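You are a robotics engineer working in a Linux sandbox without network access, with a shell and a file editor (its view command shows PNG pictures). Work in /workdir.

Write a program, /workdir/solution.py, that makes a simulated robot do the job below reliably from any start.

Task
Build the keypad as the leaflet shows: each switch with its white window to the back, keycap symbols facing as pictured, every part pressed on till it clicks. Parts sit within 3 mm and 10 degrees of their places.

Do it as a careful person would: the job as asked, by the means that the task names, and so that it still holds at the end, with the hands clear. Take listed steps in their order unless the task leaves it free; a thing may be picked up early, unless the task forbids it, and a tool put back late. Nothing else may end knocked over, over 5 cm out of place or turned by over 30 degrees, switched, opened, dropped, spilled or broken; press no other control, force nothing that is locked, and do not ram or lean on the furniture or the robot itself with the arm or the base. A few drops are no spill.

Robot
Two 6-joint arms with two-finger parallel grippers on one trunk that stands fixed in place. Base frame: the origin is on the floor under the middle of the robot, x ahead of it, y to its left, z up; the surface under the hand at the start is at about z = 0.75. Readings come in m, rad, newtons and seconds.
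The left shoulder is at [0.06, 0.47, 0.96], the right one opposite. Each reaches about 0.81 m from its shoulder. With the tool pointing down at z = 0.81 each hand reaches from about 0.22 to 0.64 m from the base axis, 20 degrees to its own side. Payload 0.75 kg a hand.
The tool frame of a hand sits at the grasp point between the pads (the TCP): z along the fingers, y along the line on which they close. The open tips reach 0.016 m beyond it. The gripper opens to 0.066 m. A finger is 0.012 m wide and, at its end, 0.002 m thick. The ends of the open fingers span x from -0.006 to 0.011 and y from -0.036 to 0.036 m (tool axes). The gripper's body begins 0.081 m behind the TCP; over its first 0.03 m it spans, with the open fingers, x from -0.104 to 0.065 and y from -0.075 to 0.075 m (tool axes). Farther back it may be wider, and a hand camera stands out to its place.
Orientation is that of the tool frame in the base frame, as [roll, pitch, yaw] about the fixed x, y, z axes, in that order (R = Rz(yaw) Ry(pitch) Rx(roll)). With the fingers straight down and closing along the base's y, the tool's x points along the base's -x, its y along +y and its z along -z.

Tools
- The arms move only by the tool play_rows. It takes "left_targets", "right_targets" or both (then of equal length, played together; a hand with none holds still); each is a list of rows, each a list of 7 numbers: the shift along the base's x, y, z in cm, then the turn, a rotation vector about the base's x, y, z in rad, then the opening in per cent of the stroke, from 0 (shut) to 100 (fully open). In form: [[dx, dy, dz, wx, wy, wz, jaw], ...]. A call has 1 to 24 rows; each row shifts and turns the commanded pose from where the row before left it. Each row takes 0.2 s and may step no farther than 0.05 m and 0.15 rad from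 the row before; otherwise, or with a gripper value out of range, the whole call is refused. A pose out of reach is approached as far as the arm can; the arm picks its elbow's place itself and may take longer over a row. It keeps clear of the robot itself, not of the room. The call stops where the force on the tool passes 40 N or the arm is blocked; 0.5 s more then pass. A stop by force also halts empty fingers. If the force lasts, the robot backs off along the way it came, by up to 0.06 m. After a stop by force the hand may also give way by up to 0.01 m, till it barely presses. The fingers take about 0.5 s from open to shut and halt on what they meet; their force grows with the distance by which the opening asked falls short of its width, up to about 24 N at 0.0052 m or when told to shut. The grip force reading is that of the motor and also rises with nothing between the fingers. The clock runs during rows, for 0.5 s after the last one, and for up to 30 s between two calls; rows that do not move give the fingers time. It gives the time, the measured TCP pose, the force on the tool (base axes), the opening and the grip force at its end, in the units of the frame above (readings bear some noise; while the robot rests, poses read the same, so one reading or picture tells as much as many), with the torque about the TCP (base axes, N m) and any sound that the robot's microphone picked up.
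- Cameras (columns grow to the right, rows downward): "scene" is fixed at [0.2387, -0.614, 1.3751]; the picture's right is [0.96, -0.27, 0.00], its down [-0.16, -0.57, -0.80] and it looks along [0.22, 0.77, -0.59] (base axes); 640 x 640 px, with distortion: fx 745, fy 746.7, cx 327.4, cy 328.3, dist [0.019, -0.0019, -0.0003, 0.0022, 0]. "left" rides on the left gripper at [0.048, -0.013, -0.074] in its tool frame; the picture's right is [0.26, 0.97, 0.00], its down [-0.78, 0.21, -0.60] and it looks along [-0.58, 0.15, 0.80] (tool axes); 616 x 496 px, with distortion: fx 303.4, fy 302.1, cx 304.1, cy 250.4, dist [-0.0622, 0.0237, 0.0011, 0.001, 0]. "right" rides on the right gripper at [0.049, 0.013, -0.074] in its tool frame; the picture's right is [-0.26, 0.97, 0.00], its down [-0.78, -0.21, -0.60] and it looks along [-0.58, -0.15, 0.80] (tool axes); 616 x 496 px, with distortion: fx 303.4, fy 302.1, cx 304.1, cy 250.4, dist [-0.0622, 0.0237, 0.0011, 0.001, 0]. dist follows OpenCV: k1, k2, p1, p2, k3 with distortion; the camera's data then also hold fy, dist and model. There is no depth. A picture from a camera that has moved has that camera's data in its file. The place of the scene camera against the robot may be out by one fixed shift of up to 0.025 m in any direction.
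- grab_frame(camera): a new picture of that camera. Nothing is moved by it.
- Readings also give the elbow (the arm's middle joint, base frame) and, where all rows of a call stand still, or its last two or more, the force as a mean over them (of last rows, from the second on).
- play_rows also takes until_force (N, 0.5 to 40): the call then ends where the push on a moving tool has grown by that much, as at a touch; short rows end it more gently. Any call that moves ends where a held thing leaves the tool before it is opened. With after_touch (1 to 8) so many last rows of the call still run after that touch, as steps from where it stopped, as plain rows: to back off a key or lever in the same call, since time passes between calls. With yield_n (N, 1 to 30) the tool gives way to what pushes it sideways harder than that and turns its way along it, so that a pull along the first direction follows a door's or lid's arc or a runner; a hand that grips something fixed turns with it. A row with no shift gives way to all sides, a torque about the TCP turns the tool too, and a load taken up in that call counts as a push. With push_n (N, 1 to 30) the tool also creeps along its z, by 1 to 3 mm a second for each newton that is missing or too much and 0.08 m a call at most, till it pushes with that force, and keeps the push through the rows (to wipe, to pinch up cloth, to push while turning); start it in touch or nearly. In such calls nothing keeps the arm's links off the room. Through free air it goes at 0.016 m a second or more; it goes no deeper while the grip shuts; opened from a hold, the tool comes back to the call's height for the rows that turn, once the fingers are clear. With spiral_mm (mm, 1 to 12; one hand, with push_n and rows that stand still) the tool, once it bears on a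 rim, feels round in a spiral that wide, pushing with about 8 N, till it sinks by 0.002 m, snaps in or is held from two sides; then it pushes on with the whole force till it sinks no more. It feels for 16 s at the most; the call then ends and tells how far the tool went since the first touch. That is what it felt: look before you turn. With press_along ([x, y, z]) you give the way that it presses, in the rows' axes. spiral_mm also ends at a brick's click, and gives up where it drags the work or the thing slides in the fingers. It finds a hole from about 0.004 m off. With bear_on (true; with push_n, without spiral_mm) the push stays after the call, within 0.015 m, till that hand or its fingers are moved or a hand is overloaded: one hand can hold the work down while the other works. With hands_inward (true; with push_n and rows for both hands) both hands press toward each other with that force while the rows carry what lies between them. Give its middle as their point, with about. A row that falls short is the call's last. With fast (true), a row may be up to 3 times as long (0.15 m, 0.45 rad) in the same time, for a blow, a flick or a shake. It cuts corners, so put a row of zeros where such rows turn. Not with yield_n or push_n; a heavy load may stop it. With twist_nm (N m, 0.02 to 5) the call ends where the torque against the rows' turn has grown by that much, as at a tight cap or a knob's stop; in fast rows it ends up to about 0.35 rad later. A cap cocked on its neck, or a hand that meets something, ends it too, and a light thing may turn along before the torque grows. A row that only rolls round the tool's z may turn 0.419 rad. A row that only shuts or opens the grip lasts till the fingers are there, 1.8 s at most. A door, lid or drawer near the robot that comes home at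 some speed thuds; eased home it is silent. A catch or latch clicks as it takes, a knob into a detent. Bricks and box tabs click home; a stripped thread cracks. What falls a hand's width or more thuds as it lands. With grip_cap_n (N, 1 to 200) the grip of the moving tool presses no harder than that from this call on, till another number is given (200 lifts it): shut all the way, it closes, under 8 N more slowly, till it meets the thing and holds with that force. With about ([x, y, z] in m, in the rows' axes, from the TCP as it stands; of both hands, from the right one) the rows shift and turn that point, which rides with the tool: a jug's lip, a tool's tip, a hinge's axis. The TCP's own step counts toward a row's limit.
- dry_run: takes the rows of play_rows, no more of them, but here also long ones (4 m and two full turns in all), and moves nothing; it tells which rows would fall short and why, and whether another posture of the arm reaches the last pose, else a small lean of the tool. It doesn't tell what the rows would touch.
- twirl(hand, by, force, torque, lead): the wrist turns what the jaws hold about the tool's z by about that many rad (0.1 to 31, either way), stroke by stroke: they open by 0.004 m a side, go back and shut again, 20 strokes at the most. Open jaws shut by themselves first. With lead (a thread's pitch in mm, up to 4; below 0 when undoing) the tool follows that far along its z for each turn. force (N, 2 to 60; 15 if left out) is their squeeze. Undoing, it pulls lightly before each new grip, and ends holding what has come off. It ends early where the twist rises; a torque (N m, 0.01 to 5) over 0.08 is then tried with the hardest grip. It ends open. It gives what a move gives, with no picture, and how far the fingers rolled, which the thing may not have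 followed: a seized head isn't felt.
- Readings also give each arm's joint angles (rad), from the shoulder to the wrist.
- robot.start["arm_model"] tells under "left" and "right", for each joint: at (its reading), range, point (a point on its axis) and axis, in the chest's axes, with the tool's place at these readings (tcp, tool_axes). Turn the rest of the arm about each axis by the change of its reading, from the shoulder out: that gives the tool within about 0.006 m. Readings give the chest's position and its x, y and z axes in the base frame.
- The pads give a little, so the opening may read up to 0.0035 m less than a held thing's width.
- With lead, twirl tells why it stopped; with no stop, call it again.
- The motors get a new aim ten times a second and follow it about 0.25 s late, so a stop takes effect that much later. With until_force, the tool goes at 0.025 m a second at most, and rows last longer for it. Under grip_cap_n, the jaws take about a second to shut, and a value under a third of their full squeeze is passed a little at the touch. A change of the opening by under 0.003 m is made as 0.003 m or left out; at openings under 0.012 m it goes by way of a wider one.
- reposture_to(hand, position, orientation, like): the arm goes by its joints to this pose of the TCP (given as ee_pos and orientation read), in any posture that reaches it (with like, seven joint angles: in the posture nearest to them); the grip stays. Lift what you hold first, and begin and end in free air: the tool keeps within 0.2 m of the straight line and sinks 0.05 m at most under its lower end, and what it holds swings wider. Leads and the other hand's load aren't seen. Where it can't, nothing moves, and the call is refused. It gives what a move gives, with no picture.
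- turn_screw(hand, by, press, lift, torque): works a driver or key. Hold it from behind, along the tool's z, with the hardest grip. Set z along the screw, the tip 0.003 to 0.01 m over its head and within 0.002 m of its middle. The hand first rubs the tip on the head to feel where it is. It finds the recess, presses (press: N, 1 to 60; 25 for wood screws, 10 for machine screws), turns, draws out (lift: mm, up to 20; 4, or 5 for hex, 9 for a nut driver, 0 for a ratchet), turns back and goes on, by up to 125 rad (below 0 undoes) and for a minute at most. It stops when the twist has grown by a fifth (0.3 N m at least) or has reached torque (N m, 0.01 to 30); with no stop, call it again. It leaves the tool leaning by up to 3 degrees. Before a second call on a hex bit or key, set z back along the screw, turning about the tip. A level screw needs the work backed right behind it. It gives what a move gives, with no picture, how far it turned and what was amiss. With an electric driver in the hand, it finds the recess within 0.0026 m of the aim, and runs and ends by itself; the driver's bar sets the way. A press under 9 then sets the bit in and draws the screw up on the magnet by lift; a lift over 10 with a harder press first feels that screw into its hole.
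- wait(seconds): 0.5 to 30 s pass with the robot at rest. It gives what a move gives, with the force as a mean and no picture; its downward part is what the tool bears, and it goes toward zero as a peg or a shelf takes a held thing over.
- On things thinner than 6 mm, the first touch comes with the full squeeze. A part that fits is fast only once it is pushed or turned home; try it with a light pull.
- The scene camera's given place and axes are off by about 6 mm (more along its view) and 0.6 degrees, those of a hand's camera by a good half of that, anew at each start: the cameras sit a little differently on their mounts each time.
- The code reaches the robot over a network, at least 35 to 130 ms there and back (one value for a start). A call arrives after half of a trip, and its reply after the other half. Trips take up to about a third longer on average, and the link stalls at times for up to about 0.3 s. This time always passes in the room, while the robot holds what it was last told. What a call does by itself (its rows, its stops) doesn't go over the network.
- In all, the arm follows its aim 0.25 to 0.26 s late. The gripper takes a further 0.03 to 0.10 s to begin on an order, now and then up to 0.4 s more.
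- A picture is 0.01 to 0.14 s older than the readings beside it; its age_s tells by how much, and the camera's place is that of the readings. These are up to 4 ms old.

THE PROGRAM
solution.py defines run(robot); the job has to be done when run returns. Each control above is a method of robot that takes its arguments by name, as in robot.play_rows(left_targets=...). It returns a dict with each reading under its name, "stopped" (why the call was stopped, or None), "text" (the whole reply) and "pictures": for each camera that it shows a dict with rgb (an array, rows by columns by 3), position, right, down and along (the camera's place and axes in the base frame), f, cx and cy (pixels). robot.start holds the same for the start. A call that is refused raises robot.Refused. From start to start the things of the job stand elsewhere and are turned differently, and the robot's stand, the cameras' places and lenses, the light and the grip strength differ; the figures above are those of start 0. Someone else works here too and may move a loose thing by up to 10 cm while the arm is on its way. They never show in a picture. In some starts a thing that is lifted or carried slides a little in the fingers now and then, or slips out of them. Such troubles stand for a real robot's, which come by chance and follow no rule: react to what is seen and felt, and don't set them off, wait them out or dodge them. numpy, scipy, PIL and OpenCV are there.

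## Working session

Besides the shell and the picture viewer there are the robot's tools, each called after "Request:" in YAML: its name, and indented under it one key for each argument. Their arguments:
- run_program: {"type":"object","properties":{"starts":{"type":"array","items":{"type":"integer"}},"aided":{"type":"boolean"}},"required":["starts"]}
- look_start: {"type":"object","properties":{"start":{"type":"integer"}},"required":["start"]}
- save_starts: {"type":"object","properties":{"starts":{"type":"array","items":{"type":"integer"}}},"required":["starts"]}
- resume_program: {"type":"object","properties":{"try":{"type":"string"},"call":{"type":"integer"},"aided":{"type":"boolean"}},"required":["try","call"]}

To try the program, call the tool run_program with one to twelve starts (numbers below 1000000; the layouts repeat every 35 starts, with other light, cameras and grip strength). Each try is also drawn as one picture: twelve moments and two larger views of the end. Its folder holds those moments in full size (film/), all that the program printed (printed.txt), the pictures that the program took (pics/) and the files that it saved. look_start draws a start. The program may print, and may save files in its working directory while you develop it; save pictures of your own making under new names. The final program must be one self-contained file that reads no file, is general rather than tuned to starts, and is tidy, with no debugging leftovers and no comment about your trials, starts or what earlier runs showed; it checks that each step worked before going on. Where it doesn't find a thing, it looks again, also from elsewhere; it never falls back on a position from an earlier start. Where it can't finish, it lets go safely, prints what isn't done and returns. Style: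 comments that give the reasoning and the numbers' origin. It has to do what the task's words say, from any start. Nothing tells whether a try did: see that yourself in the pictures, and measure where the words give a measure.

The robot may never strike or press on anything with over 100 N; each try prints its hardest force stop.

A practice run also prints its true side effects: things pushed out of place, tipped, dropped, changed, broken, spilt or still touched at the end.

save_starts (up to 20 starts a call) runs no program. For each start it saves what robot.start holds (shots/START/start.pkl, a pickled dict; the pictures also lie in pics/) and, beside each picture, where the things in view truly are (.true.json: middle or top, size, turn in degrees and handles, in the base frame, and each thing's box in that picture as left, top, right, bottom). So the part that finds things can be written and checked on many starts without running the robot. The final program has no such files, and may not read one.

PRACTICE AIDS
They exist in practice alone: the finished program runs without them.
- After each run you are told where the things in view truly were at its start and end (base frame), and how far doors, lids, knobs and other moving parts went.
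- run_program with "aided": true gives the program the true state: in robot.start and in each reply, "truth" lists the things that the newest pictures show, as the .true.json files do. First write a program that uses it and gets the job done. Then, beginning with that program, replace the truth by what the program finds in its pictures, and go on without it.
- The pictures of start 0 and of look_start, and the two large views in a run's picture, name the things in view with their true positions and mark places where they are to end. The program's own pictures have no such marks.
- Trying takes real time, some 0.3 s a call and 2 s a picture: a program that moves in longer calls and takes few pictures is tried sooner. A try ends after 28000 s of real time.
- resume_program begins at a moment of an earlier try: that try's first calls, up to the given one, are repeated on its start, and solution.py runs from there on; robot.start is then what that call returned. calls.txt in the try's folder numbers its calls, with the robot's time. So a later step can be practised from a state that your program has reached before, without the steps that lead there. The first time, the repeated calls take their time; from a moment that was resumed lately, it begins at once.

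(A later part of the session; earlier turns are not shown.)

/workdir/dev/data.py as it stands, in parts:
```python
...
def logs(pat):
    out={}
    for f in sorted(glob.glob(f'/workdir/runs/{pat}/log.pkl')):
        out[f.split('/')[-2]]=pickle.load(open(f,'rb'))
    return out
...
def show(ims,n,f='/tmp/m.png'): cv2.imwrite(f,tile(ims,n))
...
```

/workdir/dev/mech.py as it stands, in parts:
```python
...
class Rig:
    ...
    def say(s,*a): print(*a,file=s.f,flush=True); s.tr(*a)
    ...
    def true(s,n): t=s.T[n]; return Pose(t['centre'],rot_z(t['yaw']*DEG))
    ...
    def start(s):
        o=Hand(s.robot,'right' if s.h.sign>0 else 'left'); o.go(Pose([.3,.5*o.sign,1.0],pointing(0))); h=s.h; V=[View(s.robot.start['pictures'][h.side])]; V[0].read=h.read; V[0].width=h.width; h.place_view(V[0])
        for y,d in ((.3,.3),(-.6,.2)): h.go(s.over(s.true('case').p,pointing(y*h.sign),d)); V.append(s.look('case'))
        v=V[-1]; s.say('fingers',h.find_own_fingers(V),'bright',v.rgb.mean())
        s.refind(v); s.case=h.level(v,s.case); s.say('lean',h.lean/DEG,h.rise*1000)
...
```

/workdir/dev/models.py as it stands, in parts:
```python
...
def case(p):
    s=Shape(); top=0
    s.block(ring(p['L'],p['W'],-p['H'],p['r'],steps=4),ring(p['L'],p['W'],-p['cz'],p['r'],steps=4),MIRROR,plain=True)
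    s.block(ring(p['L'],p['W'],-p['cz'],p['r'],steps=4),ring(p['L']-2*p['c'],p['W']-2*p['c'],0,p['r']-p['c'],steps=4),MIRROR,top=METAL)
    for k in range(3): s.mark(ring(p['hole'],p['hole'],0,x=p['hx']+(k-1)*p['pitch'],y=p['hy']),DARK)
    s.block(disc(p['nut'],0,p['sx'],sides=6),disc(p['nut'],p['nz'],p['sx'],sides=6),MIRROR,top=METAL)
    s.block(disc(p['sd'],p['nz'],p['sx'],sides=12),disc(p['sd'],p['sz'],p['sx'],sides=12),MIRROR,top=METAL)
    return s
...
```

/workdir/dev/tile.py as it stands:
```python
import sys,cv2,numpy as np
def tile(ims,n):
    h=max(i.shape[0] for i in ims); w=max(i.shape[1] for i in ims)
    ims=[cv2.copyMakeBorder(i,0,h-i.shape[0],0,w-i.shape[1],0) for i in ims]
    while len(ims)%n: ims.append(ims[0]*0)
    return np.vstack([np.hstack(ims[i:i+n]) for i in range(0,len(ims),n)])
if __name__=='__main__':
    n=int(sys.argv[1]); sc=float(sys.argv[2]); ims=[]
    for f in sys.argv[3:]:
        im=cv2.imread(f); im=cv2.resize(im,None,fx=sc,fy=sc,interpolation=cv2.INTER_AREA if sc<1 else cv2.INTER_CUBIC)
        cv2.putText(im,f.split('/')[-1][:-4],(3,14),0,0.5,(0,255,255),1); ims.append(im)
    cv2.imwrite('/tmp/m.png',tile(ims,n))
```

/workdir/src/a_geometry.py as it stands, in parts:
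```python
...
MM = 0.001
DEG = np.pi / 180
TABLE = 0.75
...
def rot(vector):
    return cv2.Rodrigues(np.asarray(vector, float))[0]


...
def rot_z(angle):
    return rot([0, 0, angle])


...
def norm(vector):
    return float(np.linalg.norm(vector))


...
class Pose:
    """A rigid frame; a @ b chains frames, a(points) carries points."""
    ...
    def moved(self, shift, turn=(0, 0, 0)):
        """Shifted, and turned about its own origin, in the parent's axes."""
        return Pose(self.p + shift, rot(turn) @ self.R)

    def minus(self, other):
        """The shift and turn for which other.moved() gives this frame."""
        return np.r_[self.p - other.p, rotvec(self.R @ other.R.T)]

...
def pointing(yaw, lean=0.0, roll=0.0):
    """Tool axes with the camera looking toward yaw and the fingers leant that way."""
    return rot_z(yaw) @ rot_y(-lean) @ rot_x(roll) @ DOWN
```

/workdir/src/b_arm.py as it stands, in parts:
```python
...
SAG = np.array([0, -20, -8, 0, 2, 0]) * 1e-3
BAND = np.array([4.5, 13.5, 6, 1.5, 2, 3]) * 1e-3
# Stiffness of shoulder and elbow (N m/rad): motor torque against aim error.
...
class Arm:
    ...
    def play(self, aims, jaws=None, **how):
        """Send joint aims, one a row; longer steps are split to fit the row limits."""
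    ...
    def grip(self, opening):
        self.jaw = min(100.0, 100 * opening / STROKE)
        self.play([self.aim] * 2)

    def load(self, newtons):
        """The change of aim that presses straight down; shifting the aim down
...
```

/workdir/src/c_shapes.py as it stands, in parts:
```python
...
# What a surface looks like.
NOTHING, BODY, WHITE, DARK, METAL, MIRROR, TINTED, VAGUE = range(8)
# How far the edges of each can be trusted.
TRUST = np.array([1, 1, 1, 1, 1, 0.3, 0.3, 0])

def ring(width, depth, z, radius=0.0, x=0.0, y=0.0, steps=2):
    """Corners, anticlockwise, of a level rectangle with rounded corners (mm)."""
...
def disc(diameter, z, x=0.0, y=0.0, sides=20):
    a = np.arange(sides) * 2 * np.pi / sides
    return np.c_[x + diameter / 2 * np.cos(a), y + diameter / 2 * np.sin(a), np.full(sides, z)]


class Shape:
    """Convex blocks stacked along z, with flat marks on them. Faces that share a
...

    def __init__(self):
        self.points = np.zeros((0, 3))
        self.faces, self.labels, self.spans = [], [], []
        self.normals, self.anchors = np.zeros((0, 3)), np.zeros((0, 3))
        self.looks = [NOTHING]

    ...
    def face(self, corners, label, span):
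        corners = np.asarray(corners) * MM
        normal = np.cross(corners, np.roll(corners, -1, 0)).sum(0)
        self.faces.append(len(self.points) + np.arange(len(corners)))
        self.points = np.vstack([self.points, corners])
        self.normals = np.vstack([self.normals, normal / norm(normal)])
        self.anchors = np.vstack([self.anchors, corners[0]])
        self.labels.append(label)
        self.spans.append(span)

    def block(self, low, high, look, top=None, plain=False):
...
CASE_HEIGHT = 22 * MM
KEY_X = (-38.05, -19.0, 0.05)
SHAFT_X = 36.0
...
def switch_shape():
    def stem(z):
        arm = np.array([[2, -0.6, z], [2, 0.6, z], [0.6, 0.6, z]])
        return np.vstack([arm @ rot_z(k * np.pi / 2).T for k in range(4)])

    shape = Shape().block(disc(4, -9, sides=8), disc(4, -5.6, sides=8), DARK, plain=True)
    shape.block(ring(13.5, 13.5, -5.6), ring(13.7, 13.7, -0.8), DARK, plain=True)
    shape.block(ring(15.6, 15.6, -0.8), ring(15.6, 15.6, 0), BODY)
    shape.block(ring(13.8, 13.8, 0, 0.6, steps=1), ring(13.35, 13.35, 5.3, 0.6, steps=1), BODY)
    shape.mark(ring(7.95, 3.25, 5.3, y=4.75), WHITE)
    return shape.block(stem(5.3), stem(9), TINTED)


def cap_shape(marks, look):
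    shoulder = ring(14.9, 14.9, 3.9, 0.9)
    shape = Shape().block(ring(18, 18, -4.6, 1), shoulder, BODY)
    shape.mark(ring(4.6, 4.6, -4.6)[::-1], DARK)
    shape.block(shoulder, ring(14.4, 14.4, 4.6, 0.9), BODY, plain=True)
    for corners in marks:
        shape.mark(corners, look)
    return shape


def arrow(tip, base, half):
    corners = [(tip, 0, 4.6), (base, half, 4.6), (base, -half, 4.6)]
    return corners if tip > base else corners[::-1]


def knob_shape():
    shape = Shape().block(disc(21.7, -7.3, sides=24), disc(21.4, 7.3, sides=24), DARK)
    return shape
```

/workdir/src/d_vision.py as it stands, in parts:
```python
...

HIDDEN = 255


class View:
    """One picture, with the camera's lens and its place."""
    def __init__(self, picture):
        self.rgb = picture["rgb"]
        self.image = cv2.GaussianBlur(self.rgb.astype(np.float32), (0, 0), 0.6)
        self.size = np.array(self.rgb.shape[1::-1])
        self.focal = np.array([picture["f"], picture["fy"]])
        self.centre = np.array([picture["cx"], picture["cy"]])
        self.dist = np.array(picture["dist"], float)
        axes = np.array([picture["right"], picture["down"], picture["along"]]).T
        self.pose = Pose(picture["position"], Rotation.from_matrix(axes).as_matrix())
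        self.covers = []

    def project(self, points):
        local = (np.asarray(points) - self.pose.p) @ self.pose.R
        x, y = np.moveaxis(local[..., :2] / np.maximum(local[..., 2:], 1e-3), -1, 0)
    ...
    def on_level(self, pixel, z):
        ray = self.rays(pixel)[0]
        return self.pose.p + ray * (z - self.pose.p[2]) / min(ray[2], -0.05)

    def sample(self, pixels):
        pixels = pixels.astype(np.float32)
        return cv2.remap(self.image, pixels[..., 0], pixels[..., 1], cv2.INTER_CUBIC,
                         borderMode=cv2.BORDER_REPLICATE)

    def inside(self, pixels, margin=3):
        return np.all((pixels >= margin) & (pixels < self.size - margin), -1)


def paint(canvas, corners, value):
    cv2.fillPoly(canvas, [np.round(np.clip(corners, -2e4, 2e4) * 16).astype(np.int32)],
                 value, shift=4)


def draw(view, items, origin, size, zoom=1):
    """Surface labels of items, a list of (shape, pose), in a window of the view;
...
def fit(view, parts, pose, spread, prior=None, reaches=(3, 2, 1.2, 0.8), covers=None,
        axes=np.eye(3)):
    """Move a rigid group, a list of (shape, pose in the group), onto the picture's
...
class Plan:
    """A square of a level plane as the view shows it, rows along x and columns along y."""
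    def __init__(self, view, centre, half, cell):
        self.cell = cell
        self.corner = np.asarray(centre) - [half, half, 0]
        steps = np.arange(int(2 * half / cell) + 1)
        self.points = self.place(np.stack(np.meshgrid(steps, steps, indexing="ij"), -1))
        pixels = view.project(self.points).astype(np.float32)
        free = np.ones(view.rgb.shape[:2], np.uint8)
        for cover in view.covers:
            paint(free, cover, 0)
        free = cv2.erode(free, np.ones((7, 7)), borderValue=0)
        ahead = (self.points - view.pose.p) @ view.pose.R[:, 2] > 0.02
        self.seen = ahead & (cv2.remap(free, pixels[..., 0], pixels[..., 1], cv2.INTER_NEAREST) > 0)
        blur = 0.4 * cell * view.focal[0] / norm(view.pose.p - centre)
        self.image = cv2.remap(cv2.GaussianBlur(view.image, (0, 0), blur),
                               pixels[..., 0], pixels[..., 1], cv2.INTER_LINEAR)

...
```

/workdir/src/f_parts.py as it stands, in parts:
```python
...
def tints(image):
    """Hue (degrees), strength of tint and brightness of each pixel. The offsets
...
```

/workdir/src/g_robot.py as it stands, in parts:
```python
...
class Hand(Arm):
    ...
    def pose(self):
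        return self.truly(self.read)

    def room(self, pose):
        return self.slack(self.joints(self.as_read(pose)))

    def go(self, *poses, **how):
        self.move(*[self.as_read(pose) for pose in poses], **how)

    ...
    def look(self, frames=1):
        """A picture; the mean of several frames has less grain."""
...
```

View /tmp/m.png

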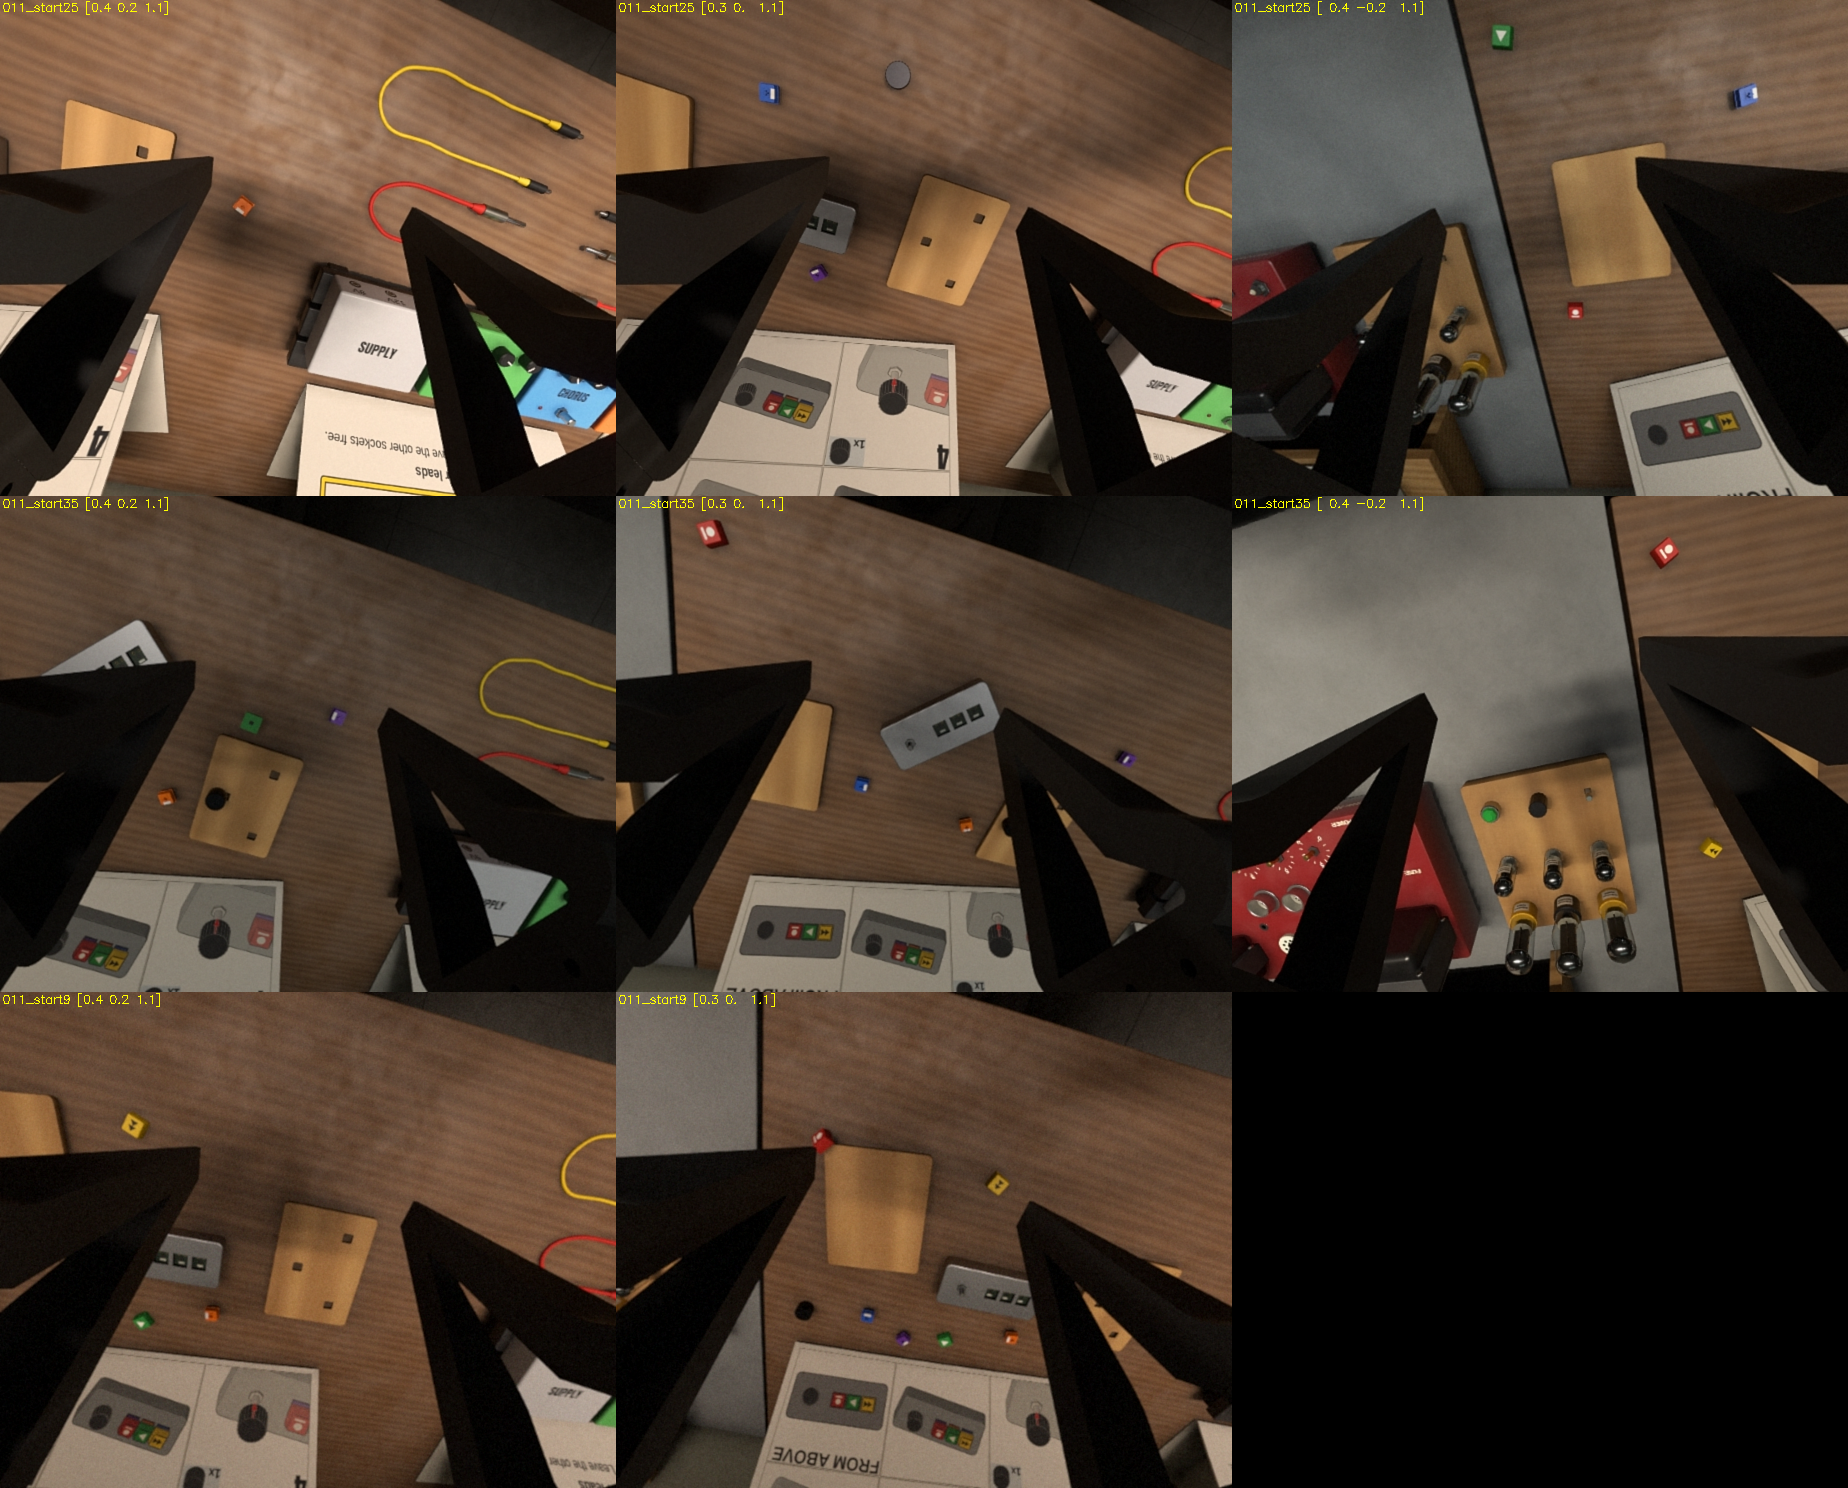

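```bash
cd /workdir && python - <<'E'
import json
for s in (0,25,3):
    d={}
    for c in ['scene','left','right']:
        for t in json.load(open(f'shots/{s}/pics/000_{c}.true.json'))['things']: d.setdefault(t['name'],t)
    print(s,'; '.join(f"{n} {[round(v*1000) for v in t['centre']]} {[round(v*1000) for v in t.get('size',[])]}" for n,t in d.items() if 'key' not in n and 'knob' not in n))
E
sed -i 's/^BAND = np.array(\[4.5, 13.5, 6, 1.5, 2, 3\])/BAND = np.array([3.5, 9, 4.5, 1, 1.5, 2])/' src/b_arm.py
cat > solution.py <<'E'
import sys,os; sys.path.insert(0,'/workdir/dev')
from mech import *
def run(robot):
    r=Rig(robot); h=r.h
    r.start()
    S=[]
    for yaw in (0,75,160,-100):
        h.go(Pose([.33,.1,.80],pointing(yaw*DEG)),jaw=.03); h.grip(.03)
        S.append((robot.grab_frame(camera='scene')['pictures']['scene'],h.pose))
    pickle.dump(S,open('hand.pkl','wb'))
    for yaw,xy,leans in ((-30,(.36,.02),(30,36,42,46,50,54,58)),(-60,(.27,.05),(-20,-26,-30,-34,-38,-42,-46))):
        h.go(Pose([*xy,.80],pointing(yaw*DEG)))
        try:
            for l in leans:
                g=Pose([*xy,.757],pointing(yaw*DEG,l*DEG))
                h.go(g.moved([0,0,.015]),stride=.01); h.go(g,stride=.005,free=False); h.play([h.aim]*3)
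                r.say(l,h.pose.minus(g)*[1e3,1e3,1e3,57,57,57],h.force,round(h.room(g),2))
        except Blocked as e: r.say(e)
        h.go(h.pose.moved([0,0,.04]))
E
```

```text
0 switch rack [531, 249, 755] [96, 136, 10]; fuse [507, -253, 770] [6, 6, 32]; fuse cap [507, -305, 780] [19, 19, 21]; preamp valve [577, -253, 789] [21, 21, 54]; pilot lamp lens [507, -357, 778] [21, 21, 18]
25 switch rack [449, 100, 755] [96, 136, 10]; red patch lead [385, 397, 754] []; yellow power lead [283, 397, 752] []; fuse [457, -403, 770] [6, 6, 32]; preamp valve [527, -403, 789] [21, 21, 54]; fuse cap [457, -455, 780] [19, 19, 21]; leaflet [718, -22, 883] [420, 193, 265]
3 switch rack [399, 250, 755] [96, 136, 10]; fuse [407, -253, 770] [6, 6, 32]; preamp valve [477, -253, 789] [21, 21, 54]; fuse cap [407, -305, 780] [19, 19, 21]; power valve [549, -253, 800] [32, 32, 89]; valve rack [477, -305, 760] [160, 204, 20]
```

Request:
run_program:
  starts: [408]
  aided: true

```text
start 408: the program ran to its end; ended at 71 s after 49 calls; force stops 0; side effects: none; picture: runs/023_start408/film.png
truly, at the start (base frame, m): keypad case middle [0.439, 0.067, 0.767], turned 149.0 degrees; blue key switch middle [0.293, 0.303, 0.759], turned -11.0 degrees; orange key switch middle [0.492, 0.164, 0.759], turned -137.0 degrees; purple key switch middle [0.445, 0.338, 0.759], turned -66.0 degrees; yellow keycap middle [0.403, 0.229, 0.764], turned -99.0 degrees; green keycap middle [0.263, 0.266, 0.755], turned 164.0 degrees; red keycap middle [0.317, 0.073, 0.755], turned -141.0 degrees; volume knob middle [0.284, 0.163, 0.758], turned -63.0 degrees; keycap rack middle [0.399, -0.07, 0.755], turned -90.0 degrees; switch rack middle [0.399, 0.25, 0.755], turned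 -90.0 degrees; fuse middle [0.407, -0.253, 0.77], turned -90.0 degrees; fuse cap middle [0.407, -0.305, 0.78], turned -90.0 degrees; leaflet middle [0.633, 0.05, 0.883], turned -89.0 degrees; valve rack middle [0.477, -0.305, 0.76], turned -90.0 degrees; rectifier valve middle [0.549, -0.305, 0.804], turned -90.0 degrees; pilot lamp lens middle [0.407, -0.357, 0.778], turned -90.0 degrees
truly, at the end (base frame, m): keypad case middle [0.439, 0.067, 0.767], turned 149.0 degrees; blue key switch middle [0.293, 0.303, 0.759], turned -11.0 degrees; orange key switch middle [0.492, 0.164, 0.759], turned -137.0 degrees; purple key switch middle [0.445, 0.338, 0.759], turned -66.0 degrees; yellow keycap middle [0.403, 0.229, 0.764], turned -99.0 degrees; green keycap middle [0.263, 0.266, 0.755], turned 164.0 degrees; red keycap middle [0.317, 0.073, 0.755], turned -141.0 degrees; volume knob middle [0.284, 0.163, 0.758], turned -63.0 degrees; keycap rack middle [0.399, -0.07, 0.755], turned -90.0 degrees; switch rack middle [0.399, 0.25, 0.755], turned -90.0 degrees; amplifier chassis middle [0.467, -0.59, 0.815], turned -90.0 degrees; pilot lamp lens middle [0.407, -0.357, 0.778], turned -90.0 degrees; fuse middle [0.407, -0.253, 0.77], turned -90.0 degrees; fuse cap middle [0.407, -0.305, 0.78], turned -90.0 degrees; leaflet middle [0.633, 0.05, 0.883], turned -89.0 degrees; preamp valve middle [0.477, -0.253, 0.789], turned -90.0 degrees
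```

```bash
cd /workdir && cat runs/023_start408/out.txt; cat > /tmp/v.py <<'E'
import sys; sys.path.insert(0,'/workdir/dev')
from data import *
S=pickle.load(open('/workdir/runs/023_start408/hand.pkl','rb'))
ims=[]
for pic,pose in S:
    v=View(pic); im=(255*np.clip(v.rgb[:,:,::-1]/np.percentile(v.rgb,98),0,1)**.55).astype('uint8').copy()
    for z,c in ((-97,(0,255,255)),(-127,(0,255,0))):
        P=np.array([[-106,-75,z],[63,-75,z],[63,75,z],[-106,75,z]])*MM
        u=v.project(pose(P)); cv2.polylines(im,[u.astype('int32')],True,c,1)
    u=v.project(pose(np.array([[0,0,0],[45,-13,-90]])*MM))
    for k in u: cv2.circle(im,tuple(int(x) for x in k),3,(0,0,255),-1)
    ims.append(im[:450,:480])
show(ims,4)
E
python /tmp/v.py
```

```text
fingers 0.9621474182999521 bright 84.93157
case 0.63
lean [ 0.5 -0.8  0. ] 0.2770902053872426
30 [ 1.9 -1.2  3.4 -0.1 -0.4 -0.4] [ 0.9 -1.8  2.1] 0.24
36 [ 0.3 -0.4  0.7 -0.1 -0.4  0.2] [-0.5  2.8  4.6] 0.18
42 [-2.  -2.5  2.5 -0.   0.1 -0.7] [-2.8  4.2  4.8] 0.19
46 [-0.4  0.3  3.7 -0.2 -0.1 -0. ] [-1.9  4.3  5.1] 0.19
50 [ 0.3  0.9  3.3  0.1 -0.1 -0.1] [-3.   6.5  5.2] 0.0
out of reach
-20 [-0.5 -0.6  1.7 -0.3 -0.1 -0. ] [ 1.2 -1.8  3.3] 0.26
-26 [-0.6 -0.7  0.4  0.1 -0.1 -0.1] [-7.6 12.7  3.9] 0.15
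-30 [ 0.2 -0.   0.6  0.  -0.1  0.1] [-6.9 12.3  2.6] 0.07
-34 [ 0.  -1.3 -2.2 -0.5 -0.1 -0. ] [ 4.4 -9.4  0.5] -0.03
out of reach
```

View /tmp/m.png

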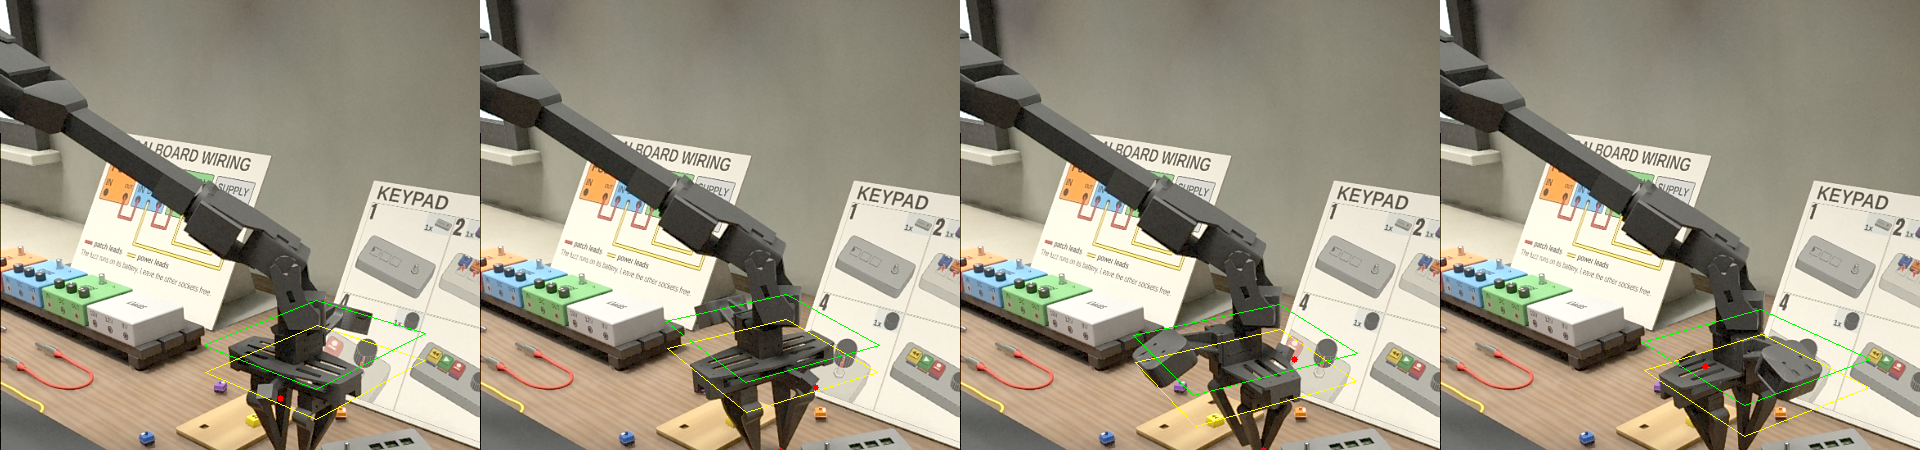

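```bash
cd /workdir && df -h . | tail -1; cat > /tmp/v.py <<'E'
import sys; sys.path.insert(0,'/workdir/dev')
from data import *
from f_parts import *
L=logs('011_*')
def st(px):
    h,t,b=tints(px); w=t*np.cos((h-55)*DEG); return f"h{np.median(h):4.0f} w{np.percentile(w,10):5.2f}/{np.median(w):5.2f}/{np.percentile(w,90):5.2f} b{np.median(b):4.0f}"
for k,l in L.items():
  for cam in ('left','right'):
    d=[d for d in l if d['tag']=='survey' and d['cam']==cam]
    if not d: continue
    d=d[-1 if cam=='left' else 0]; v=View(d); im=cv2.GaussianBlur(v.image,(0,0),1.2)
    out=f"{k[9:]:>3}{cam[0]} wood {st(im[60:150,280:420].reshape(-1,3) if cam=='left' else im[60:150,450:600].reshape(-1,3))} | paper {st(im[400:490,200:330].reshape(-1,3)) if cam=='left' else st(im[20:120,20:120].reshape(-1,3))}"
    print(out)
E
python /tmp/v.py
```

```text
/dev/vda        252G  3.1G   79G   4% /
 11l wood h  54 w 0.08/ 0.10/ 0.12 b  91 | paper h  76 w 0.02/ 0.02/ 0.02 b 152
 11r wood h  61 w 0.14/ 0.19/ 0.20 b 126 | paper h-161 w-0.01/-0.00/ 0.01 b  98
 18l wood h  49 w 0.11/ 0.13/ 0.15 b  74 | paper h  52 w 0.02/ 0.04/ 0.05 b 111
 18r wood h  53 w 0.09/ 0.10/ 0.11 b  81 | paper h-123 w-0.04/-0.04/-0.04 b  90
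 21l wood h  52 w 0.10/ 0.12/ 0.13 b  73 | paper h  63 w 0.01/ 0.03/ 0.04 b 150
 21r wood h  52 w 0.10/ 0.12/ 0.13 b  79 | paper h-120 w-0.03/-0.03/-0.03 b 102
 22l wood h  50 w 0.10/ 0.11/ 0.13 b  75 | paper h  56 w 0.00/ 0.02/ 0.02 b 141
 22r wood h  51 w 0.12/ 0.13/ 0.15 b  80 | paper h-108 w-0.02/-0.01/-0.01 b  95
 25l wood h  50 w 0.12/ 0.14/ 0.16 b  95 | paper h  54 w 0.03/ 0.04/ 0.05 b 178
 25r wood h  52 w 0.08/ 0.11/ 0.13 b 100 | paper h-124 w-0.04/-0.04/-0.03 b  91
 27l wood h  56 w 0.04/ 0.06/ 0.07 b  70 | paper h-134 w-0.05/-0.04/-0.03 b 132
 27r wood h  53 w 0.10/ 0.11/ 0.12 b  86 | paper h-125 w-0.04/-0.03/-0.03 b  93
 32l wood h  48 w 0.09/ 0.11/ 0.12 b  80 | paper h  41 w 0.00/ 0.02/ 0.02 b 127
 32r wood h  60 w 0.09/ 0.16/ 0.17 b 141 | paper h-110 w-0.05/-0.05/-0.05 b 115
 34l wood h  54 w 0.12/ 0.13/ 0.14 b  78 | paper h  67 w 0.03/ 0.04/ 0.19 b 148
 35l wood h  52 w 0.10/ 0.12/ 0.14 b  66 | paper h  65 w 0.01/ 0.03/ 0.03 b 117
 35r wood h  54 w 0.13/ 0.15/ 0.16 b  81 | paper h  74 w 0.01/ 0.01/ 0.01 b 107
 36l wood h  48 w 0.06/ 0.08/ 0.10 b  81 | paper h-101 w-0.01/-0.01/-0.01 b 163
 36r wood h  50 w 0.10/ 0.11/ 0.18 b  92 | paper h-109 w-0.03/-0.03/-0.03 b 106
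  8l wood h  53 w 0.12/ 0.14/ 0.15 b  70 | paper h  65 w 0.02/ 0.04/ 0.04 b 126
  8r wood h  54 w 0.14/ 0.16/ 0.17 b  82 | paper h  70 w 0.01/ 0.01/ 0.01 b 118
  9l wood h  50 w 0.14/ 0.15/ 0.17 b  68 | paper h  54 w 0.05/ 0.06/ 0.07 b 116
```

```bash
cd /workdir && python - <<'E'
import re
def sub(f,a,b,n=1):
    s=open(f).read(); assert s.count(a)>=1,(f,a); open(f,'w').write(s.replace(a,b) if n==0 else s.replace(a,b,n))
# shapes: scale, knob top
sub('src/c_shapes.py','''    def __init__(self):
        self.points = np.zeros((0, 3))''','''    def __init__(self, scale=1.0):
        self.unit = scale * MM
        self.points = np.zeros((0, 3))''')
sub('src/c_shapes.py','corners = np.asarray(corners) * MM','corners = np.asarray(corners) * self.unit')
sub('src/c_shapes.py','shape = Shape().block(disc(4, -9','shape = Shape(1.018).block(disc(4, -9')
sub('src/c_shapes.py','shape = Shape().block(ring(18, 18','shape = Shape(1.015).block(ring(18, 18')
sub('src/c_shapes.py','''    shape = Shape().block(disc(21.7, -7.3, sides=24), disc(21.4, 7.3, sides=24), DARK)
    return shape
''','''    return Shape().block(disc(21.9, -7.3, sides=24), disc(21.6, 7.3, sides=24), RIBBED, top=BODY)
''')
sub('src/c_shapes.py','''MIRROR, TINTED, VAGUE = range(8)''','''MIRROR, TINTED, RIBBED, VAGUE = range(9)''')
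sub('src/c_shapes.py','''0.3, 0.3, 0])''','''0.3, 0.3, 0.6, 0])''')
sub('src/d_vision.py','''        blur = 0.4 * cell * view.focal[0] / norm(view.pose.p - centre)''','''        blur = 0.35 * cell * view.focal[0] / (view.pose.p[2] - centre[2])''')
E
cat > src/f_parts.py <<'E'
from e_hand import *  #DEV
# ------------------------------------------------------------------- parts

# The bare table top, once each camera's colour cast is taken out (see tints).
WOOD_HUE, WOOD_TINT = 52, 0.12
WOOD_RGB = np.array([103.0, 76.5, 58.0])


class Part:
    """A thing to be handled. width is what the jaws read on it; the seat is its
    place in the case's frame, and rim the height at which it first meets the case."""

    def __init__(self, name, kind, shape, width, seat=(0, 0, 0), rim=0.0, hue=None, pale=None):
        self.name, self.kind, self.shape = name, kind, shape
        self.width, self.seat, self.rim = width * MM, Pose(np.array(seat) * MM), rim * MM
        self.hue, self.pale = hue, pale
        self.top = shape.points[:, 2].max()
        self.pose = None
        self.leads = []
        self.missed = []

    def floor(self, pose):
        return pose(self.shape.points)[:, 2].min()


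def part_list():
    """The parts in the leaflet's order. hue (degrees) and pale (the weakest tint
    that is still this colour) are in the terms of tints; racks reach a tint of 0.24."""
    switch = switch_shape()
    back = cap_shape([arrow(-4.8, 0, 3.5), arrow(0.2, 4.95, 3.5)], DARK)
    play = cap_shape([arrow(4.7, -3.5, 4.7)], WHITE)
    record = cap_shape([disc(6.7, 4.6, y=1.65, sides=16), ring(8.6, 2, 4.6, y=-3.9)], WHITE)
    return [Part("blue switch", "switch", switch, 14.4, (KEY_X[0], 0, 0.8), 5.6, 253, 0.07),
            Part("orange switch", "switch", switch, 14.4, (KEY_X[1], 0, 0.8), 5.6, 50, 0.27),
            Part("purple switch", "switch", switch, 14.4, (KEY_X[2], 0, 0.8), 5.6, 305, 0.09),
            Part("yellow cap", "cap", back, 17, (KEY_X[0], 0, 12), 14.7, 76, 0.22),
            Part("green cap", "cap", play, 17, (KEY_X[1], 0, 12), 14.7, 152, 0.12),
            Part("red cap", "cap", record, 17, (KEY_X[2], 0, 12), 14.7, 29, 0.22),
            Part("knob", "knob", knob_shape(), 21, (SHAFT_X, 0, 10), 20.3)]


def tints(image):
    """Hue (degrees), strength of tint and brightness of each pixel. The offsets
    calm the grain in dark places and take out the room's warm light."""
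    r, g, b = np.moveaxis(np.maximum(image, 0), -1, 0)
    total = r + g + b + 24
    x, y = (r - g) / total - 0.01, (r + g - 2 * b) / total / np.sqrt(3) - 0.03
    return np.degrees(np.arctan2(y, x)), np.hypot(x, y), total / 3 - 8


def ramp(value, middle, width):
    return np.clip(0.5 + (value - middle) / width, 0, 1)


def hue_gap(hue, other):
    return np.abs((hue - other + 180) % 360 - 180)


def wooden(image):
    """0 to 1 for each pixel: how much it has the colour of the table or the racks."""
    hue, tint, _ = tints(image)
    return ramp(tint, 0.06, 0.03) * ramp(-tint, -0.28, 0.04) * ramp(-hue_gap(hue, WOOD_HUE), -22, 8)


def colouring(part, image):
    """0 to 1 for each pixel: how much it has the part's colour."""
    hue, tint, _ = tints(image)
    if part.hue is None:
        warmth = tint * np.cos((hue - WOOD_HUE) * DEG)
        return ramp(-warmth, -0.04, 0.05) * ramp(-tint, -0.13, 0.04)
    # Red, orange and yellow lie only some 23 degrees apart.
    limit = 12 if part.hue < 100 else 26
    return ramp(tint, part.pale, 0.08) * ramp(-hue_gap(hue, part.hue), -limit, 0.6 * limit)


class Patch:
    """The pixels round a part, each with its vote for and against every look."""

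    def __init__(self, view, part, place, covers=None):
        self.view, self.part = view, part
        self.covers = view.covers if covers is None else covers
        self.scale = view.focal[0] / max((place - view.pose.p) @ view.pose.R[:, 2], 0.05)
        half = int(20 * MM * self.scale)
        self.origin = view.project(place).astype(int) - half
        self.size = np.array([2 * half + 1] * 2)
        pixels = self.origin + np.stack(np.meshgrid(*[np.arange(2 * half + 1)] * 2), -1)
        image = view.sample(pixels)
        calm = cv2.GaussianBlur(image, (0, 0), 0.3 * MM * self.scale + 0.02 * view.grain)
        free = view.inside(pixels, 0).astype(np.uint8)
        for cover in self.covers:
            paint(free, cover - self.origin, 0)
        _, tint, bright = tints(calm)
        self.body = colouring(part, calm) * free
        self.area = max(self.body.sum(), 1e-6)
        self.centre = (self.body[..., None] * pixels).sum((0, 1)) / self.area
        sure = self.body > 0.5
        self.shows = sure.sum() > 40 * (MM * self.scale) ** 2
        lit = np.percentile(bright[sure], 75) + 1 if self.shows else 99
        white = ramp(bright / lit, 1.1, 0.4) * ramp(-tint, -0.16, 0.08)
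        dark = ramp(-bright / lit, -0.6, 0.3) * (1 - self.body)
        shade = ramp(-bright / np.percentile(bright, 75), -0.65, 0.3)
        self.votes = np.zeros((len(TRUST),) + free.shape, np.float32)
        self.votes[BODY] = self.votes[TINTED] = (2 * self.body - 1) * free
        self.votes[WHITE] = (white - 1 + (1 - self.body) * (0.5 + 0.5 * white)) * free
        self.votes[DARK] = (0.9 * dark - 0.4 - 0.6 * self.body) * free
        self.votes[RIBBED] = (0.7 * np.maximum(shade, self.body) - 0.35 + 0.4 * self.body) * free

    def looks(self, pose):
        labels, looks, _ = draw(self.view, [(self.part.shape, pose)], self.origin, self.size)
        return looks[labels]

    def agreement(self, looks):
        """About 1 where the drawn looks account for all of the colour seen."""
        return float(np.take_along_axis(self.votes, looks[None], 0).sum() / max(self.area, 20))

    def centred(self, R, z):
        """The part with these axes and its middle at that height, laid over the colour."""
        pose = Pose(self.view.on_level(self.centre, z), R)
        looks = self.looks(pose)
        moments = cv2.moments(((looks == BODY) | (looks == TINTED)).astype(np.uint8))
        drawn = np.array([moments["m10"], moments["m01"]]) / max(moments["m00"], 1)
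        shift = np.round(self.centre - self.origin - drawn).astype(int)
        pose.p = self.view.on_level(self.view.project(pose.p) + shift, z)
        return self.agreement(np.roll(looks, shift[::-1], (0, 1))), pose

    def refine(self, start, spread, axes=np.eye(3), prior=None):
        """A score, about 1.6 for a true fit, and the pose laid on the edges."""
        pose, edges = fit(self.view, [(self.part.shape, Pose())], start, spread, prior,
                          (3, 2, 1.5, 1, 0.8), self.covers, axes)
        return self.agreement(self.looks(pose)) + edges, pose

    def search(self, attitudes, z, count, looseness):
        ranked = sorted((self.centred(R, z) for R in attitudes), key=lambda c: -c[0])
        starts = []
        for _, pose in ranked:
            if len(starts) < count and all(norm(pose.minus(s)[3:]) > 25 * DEG for s in starts):
                starts.append(pose)
        return best(self.refine(start, [6 * MM] * 3 + [looseness, looseness, 20 * DEG])
                    for start in starts)


def best(results):
    return max(results, key=lambda result: result[0], default=(0.0, None))


def attitudes(part, tilts):
    """Axes for every way the part may lie with one of these tilts, some 20 degrees apart."""
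    for tilt in np.array(tilts) * DEG:
        count = max(1, int(round(16 * np.sin(tilt))))
        for way in np.arange(count) * 2 * np.pi / count:
            lean = rot(tilt * np.array([np.cos(way), np.sin(way), 0]))
            for spin in np.arange(0, 1 if part.kind == "knob" else 360, 15) * DEG:
                yield lean @ rot_z(spin)


def recognise(view, part, place):
    """The score and pose of the part, if its colour shows near place. Most parts
    stand upright, so another attitude has to fit clearly better."""
    patch = Patch(view, part, place)
    for _ in range(2):
        if not patch.shows:
            return 0.0, None
        patch = Patch(view, part, view.on_level(patch.centre, place[2]))
    score, pose = patch.search(attitudes(part, [0]), place[2], 4, 1.5 * DEG)
    tilts = [25, 45, 90] if part.kind == "knob" else [25, 45, 80, 100, 135, 180]
    other, lying = patch.search(attitudes(part, tilts), place[2], 6, 10 * DEG)
    recognise.last = (score, pose, other, lying, patch)  #DEV
    return (other, lying) if other > score + 0.08 and lying.tilt > 12 * DEG else (score, pose)
E
cat > src/h_table.py <<'E'
from f_parts import *  #DEV
# --------------------------------------------------------------- the table

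# The map covers all that the arms reach, in cells of 2 mm.
MAP_CENTRE, MAP_HALF, CELL = np.array([0.42, 0.03, TABLE]), 0.46, 2 * MM


def distance_from(mask):
    return cv2.distanceTransform((~mask).astype(np.uint8), cv2.DIST_L2, 5) * CELL


class Table:
    """Where the wooden top is, what stands round it, and where it is bare."""

    def __init__(self, views):
        plans = [self.plan(view) for view in views]
        self.points = plans[0].points
        x = self.points[..., 0]
        # What stands hides wood in some views but never shows it in a wrong place.
        wood = np.any([plan.seen & (wooden(plan.image) > 0.5) for plan in plans], 0)
        wood = distance_from(distance_from(~wood) > 7 * MM) < 8 * MM
        _, labels, stats, _ = cv2.connectedComponentsWithStats(wood.astype(np.uint8))
        top = labels == 1 + stats[1:, cv2.CC_STAT_AREA].argmax()
        # Closing over 4 cm takes in whatever lies on the top or at its edge.
        self.top = distance_from(distance_from(top) > 0.04) > 0.04
        ends = np.where(self.top, x, 0).max(0)[np.abs(self.points[0, :, 1] - 0.05) < 0.15]
        self.leaflet = np.percentile(ends, 30)
        # The leaflet leans back by 15 degrees. Its neighbours on the bench stand up
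        # to 0.11 high, and from 0.2 in front of it.
        beyond = np.minimum(distance_from(self.top) / np.tan(15 * DEG), 0.28)
        self.around = np.where(x > self.leaflet, beyond,
                               np.minimum(beyond, 0.11) * (x > self.leaflet - 0.2))
        self.bare = np.zeros_like(self.top)
        for plan in plans:
            self.note(plan)

    @staticmethod
    def plan(view):
        plan = Plan(view, MAP_CENTRE, MAP_HALF, CELL)
        offset = plan.points - view.pose.p
        plan.seen &= np.hypot(offset[..., 0], offset[..., 1]) < -1.4 * offset[..., 2]
        plan.image = cv2.GaussianBlur(plan.image, (0, 0), 1.3)
        return plan

    def note(self, plan):
        """Bare is what looks like wood and has no edge; the grain stays under 0.03 a cell."""
        shade = np.log(plan.image + 12)
        slope = np.hypot(cv2.Sobel(shade, -1, 1, 0), cv2.Sobel(shade, -1, 0, 1)).max(2) / 8
        seen = distance_from(~plan.seen) > 3 * CELL
        self.bare[seen] = (self.top & (wooden(plan.image) > 0.5) & (slope < 0.04))[seen]
        self.room = distance_from(~self.bare)
        # Things on the top are under 0.026 high; the inside of a rack looks bare.
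        self.height = self.around + np.where(self.room > 0.01, 0.011, 0.026)

    def at(self, layer, points):
        cells = np.round((np.asarray(points)[..., :2] - self.points[0, 0, :2]) / CELL).astype(int)
        cells = np.clip(cells, 0, len(layer) - 1)
        return layer[cells[..., 0], cells[..., 1]]


def sightings(view, part, table):
    """Blobs of the part's colour and size on the wooden top, as (merit, place)."""
    image = cv2.GaussianBlur(view.image, (0, 0), 0.8)
    free = np.ones(image.shape[:2], np.uint8)
    for cover in view.covers:
        paint(free, cover, 0)
    free = cv2.erode(free, np.ones((5, 5)))
    mask = cv2.morphologyEx((colouring(part, image) > 0.5) * free, cv2.MORPH_CLOSE, np.ones((3, 3)))
    wood, found = wooden(image), []
    for contour in cv2.findContours(mask, cv2.RETR_EXTERNAL, cv2.CHAIN_APPROX_SIMPLE)[0]:
        centre, sides, _ = cv2.minAreaRect(contour)
        place = view.on_level(centre, TABLE + 0.012)
        if min(sides) < 3 or not table.at(table.top, place):
            continue
        pixel = ((place - view.pose.p) @ view.pose.R[:, 2]) / view.focal[0]
        misfit = np.log((np.array(sides) + 1) * pixel / (part.width + MM))
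        around = view.project(place + disc(50, -8, sides=24) * MM)
        around = around[view.inside(around)].astype(int)[:, ::-1]
        shown = free[tuple(around.T)]
        merit = (np.exp(-0.5 * misfit @ misfit / 0.3 ** 2)
                 * (wood[tuple(around.T)] @ shown + 1) / (shown.sum() + 2))
        if merit > 0.05:
            found.append((merit, place))
    return found


def leads(views, part, table):
    """Places where the part may be, the likeliest first. A drawing on the leaflet
    lands on another place of the table from every view, so it finds no support."""
    found = [sightings(view, part, table) for view in views]
    ranked = []
    for _, place in itertools.chain(*found):
        near = [max([merit for merit, other in some if norm(other - place) < 0.018], default=0)
                for some in found]
        ranked.append((sum(near) / (1 + sum(view.shows(place) for view in views)), place))
    chosen = []
    for merit, place in sorted(ranked, key=lambda lead: -lead[0]):
        if all(norm(place - other) > 0.02 for _, other in chosen):
            chosen.append((merit, place))
    return chosen[:3]


def case_sightings(view, centre, half, count):
    """Level poses at which the edges in the picture run like the case's outline and
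    its three holes. Directions are taken twice over, so that their sign drops out."""
    cell = 1.5 * MM
    plan = Plan(view, np.r_[centre[:2], TABLE + CASE_HEIGHT], half, cell)
    shade = np.log(plan.image + 12)
    gx, gy = cv2.Sobel(shade, -1, 0, 1) / 8, cv2.Sobel(shade, -1, 1, 0) / 8
    xx, yy, xy = (gx * gx).sum(2), (gy * gy).sum(2), (gx * gy).sum(2)
    cos, sin = (cv2.GaussianBlur(f / (xx + yy + 0.05 ** 2) * plan.seen, (0, 0), 1.3)
                for f in (xx - yy, 2 * xy))
    marks = []
    for corners, weight in [(ring(119, 53, 0), 1)] + [(ring(15, 15, 0, x=x), 2.5) for x in KEY_X]:
        for a, b in zip(corners, np.roll(corners, 1, 0)):
            sign = 1 if a[0] == b[0] else -1
            marks += [(x, y, weight * sign) for x, y, _ in np.linspace(a, b, int(norm(a - b)))]
    marks, match = np.array(marks), []
    for yaw in np.arange(0, 360, 5) * DEG:
        cells = np.round(marks[:, :2] @ rot_z(yaw)[:2, :2].T * MM / cell).astype(int) + 46
        kernel = np.zeros((93, 93), np.float32)
        np.add.at(kernel, tuple(cells.T), marks[:, 2] / np.abs(marks[:, 2]).sum())
        field = (cos * np.cos(2 * yaw) + sin * np.sin(2 * yaw)).astype(np.float32)
        match.append(cv2.filter2D(field, -1, kernel, borderType=cv2.BORDER_CONSTANT))
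    match, found = np.array(match), []
    for _ in range(count):
        k, i, j = np.unravel_index(match.argmax(), match.shape)
        found.append(Pose(plan.place([i, j]), rot_z(k * 5 * DEG)))
        match[np.arange(k - 3, k + 4) % 72, max(i - 6, 0):i + 7, max(j - 6, 0):j + 7] = -1
    return found


def find_case(view, group, centre, half):
    """The score and pose of the case, with the parts in it, within half of centre.
    A rack has edges much like it, but is of wood."""
    results = []
    for start in case_sightings(view, centre, half + 0.065, 4):
        pose, edges = fit(view, group, start, [0.015] * 3 + [4 * DEG] * 3,
                          reaches=(6, 4, 3, 2, 1.2, 0.8))
        rim = pose(np.vstack([np.linspace([-52, y, 0], [52, y, 0], 12) for y in (-19, 19)]) * MM)
        metal = np.mean(view.shows(rim) * (1 - wooden(view.sample(view.project(rim)[None])[0])))
        results.append((edges * min(1.0, 0.2 + metal), pose))
    return best(results)
E
python - <<'E'
def sub(f,a,b,n=1):
    s=open(f).read(); assert s.count(a)>=1,(f,a); open(f,'w').write(s.replace(a,b,n))
f='/workdir/src/d_vision.py'
sub(f,'''        self.covers = []

''','''        self.covers = []
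        self.grain = float(np.median(np.abs(self.rgb - self.image)) / np.median(self.image) * 100)

''')
sub(f,'''

def paint(''','''
    def shows(self, points):
        """Whether each point is in the picture and not behind a finger."""
        pixels = self.project(np.atleast_2d(points))
        hidden = [any(cv2.pointPolygonTest(cover, tuple(pixel), False) > 0 for cover in self.covers)
                  for pixel in pixels]
        return np.squeeze(self.inside(pixels) & ~np.array(hidden))


def paint(''')
sub(f,"HIDDEN = 255\n","HIDDEN = 255\n")
E
python - <<'E'
import sys; sys.path.insert(0,'/workdir/src')
from f_parts import *
print(tints(WOOD_RGB))
E
```

```text
(np.float64(50.34607578097704), np.float64(0.14313028668636174), np.float64(79.16666666666667))
```

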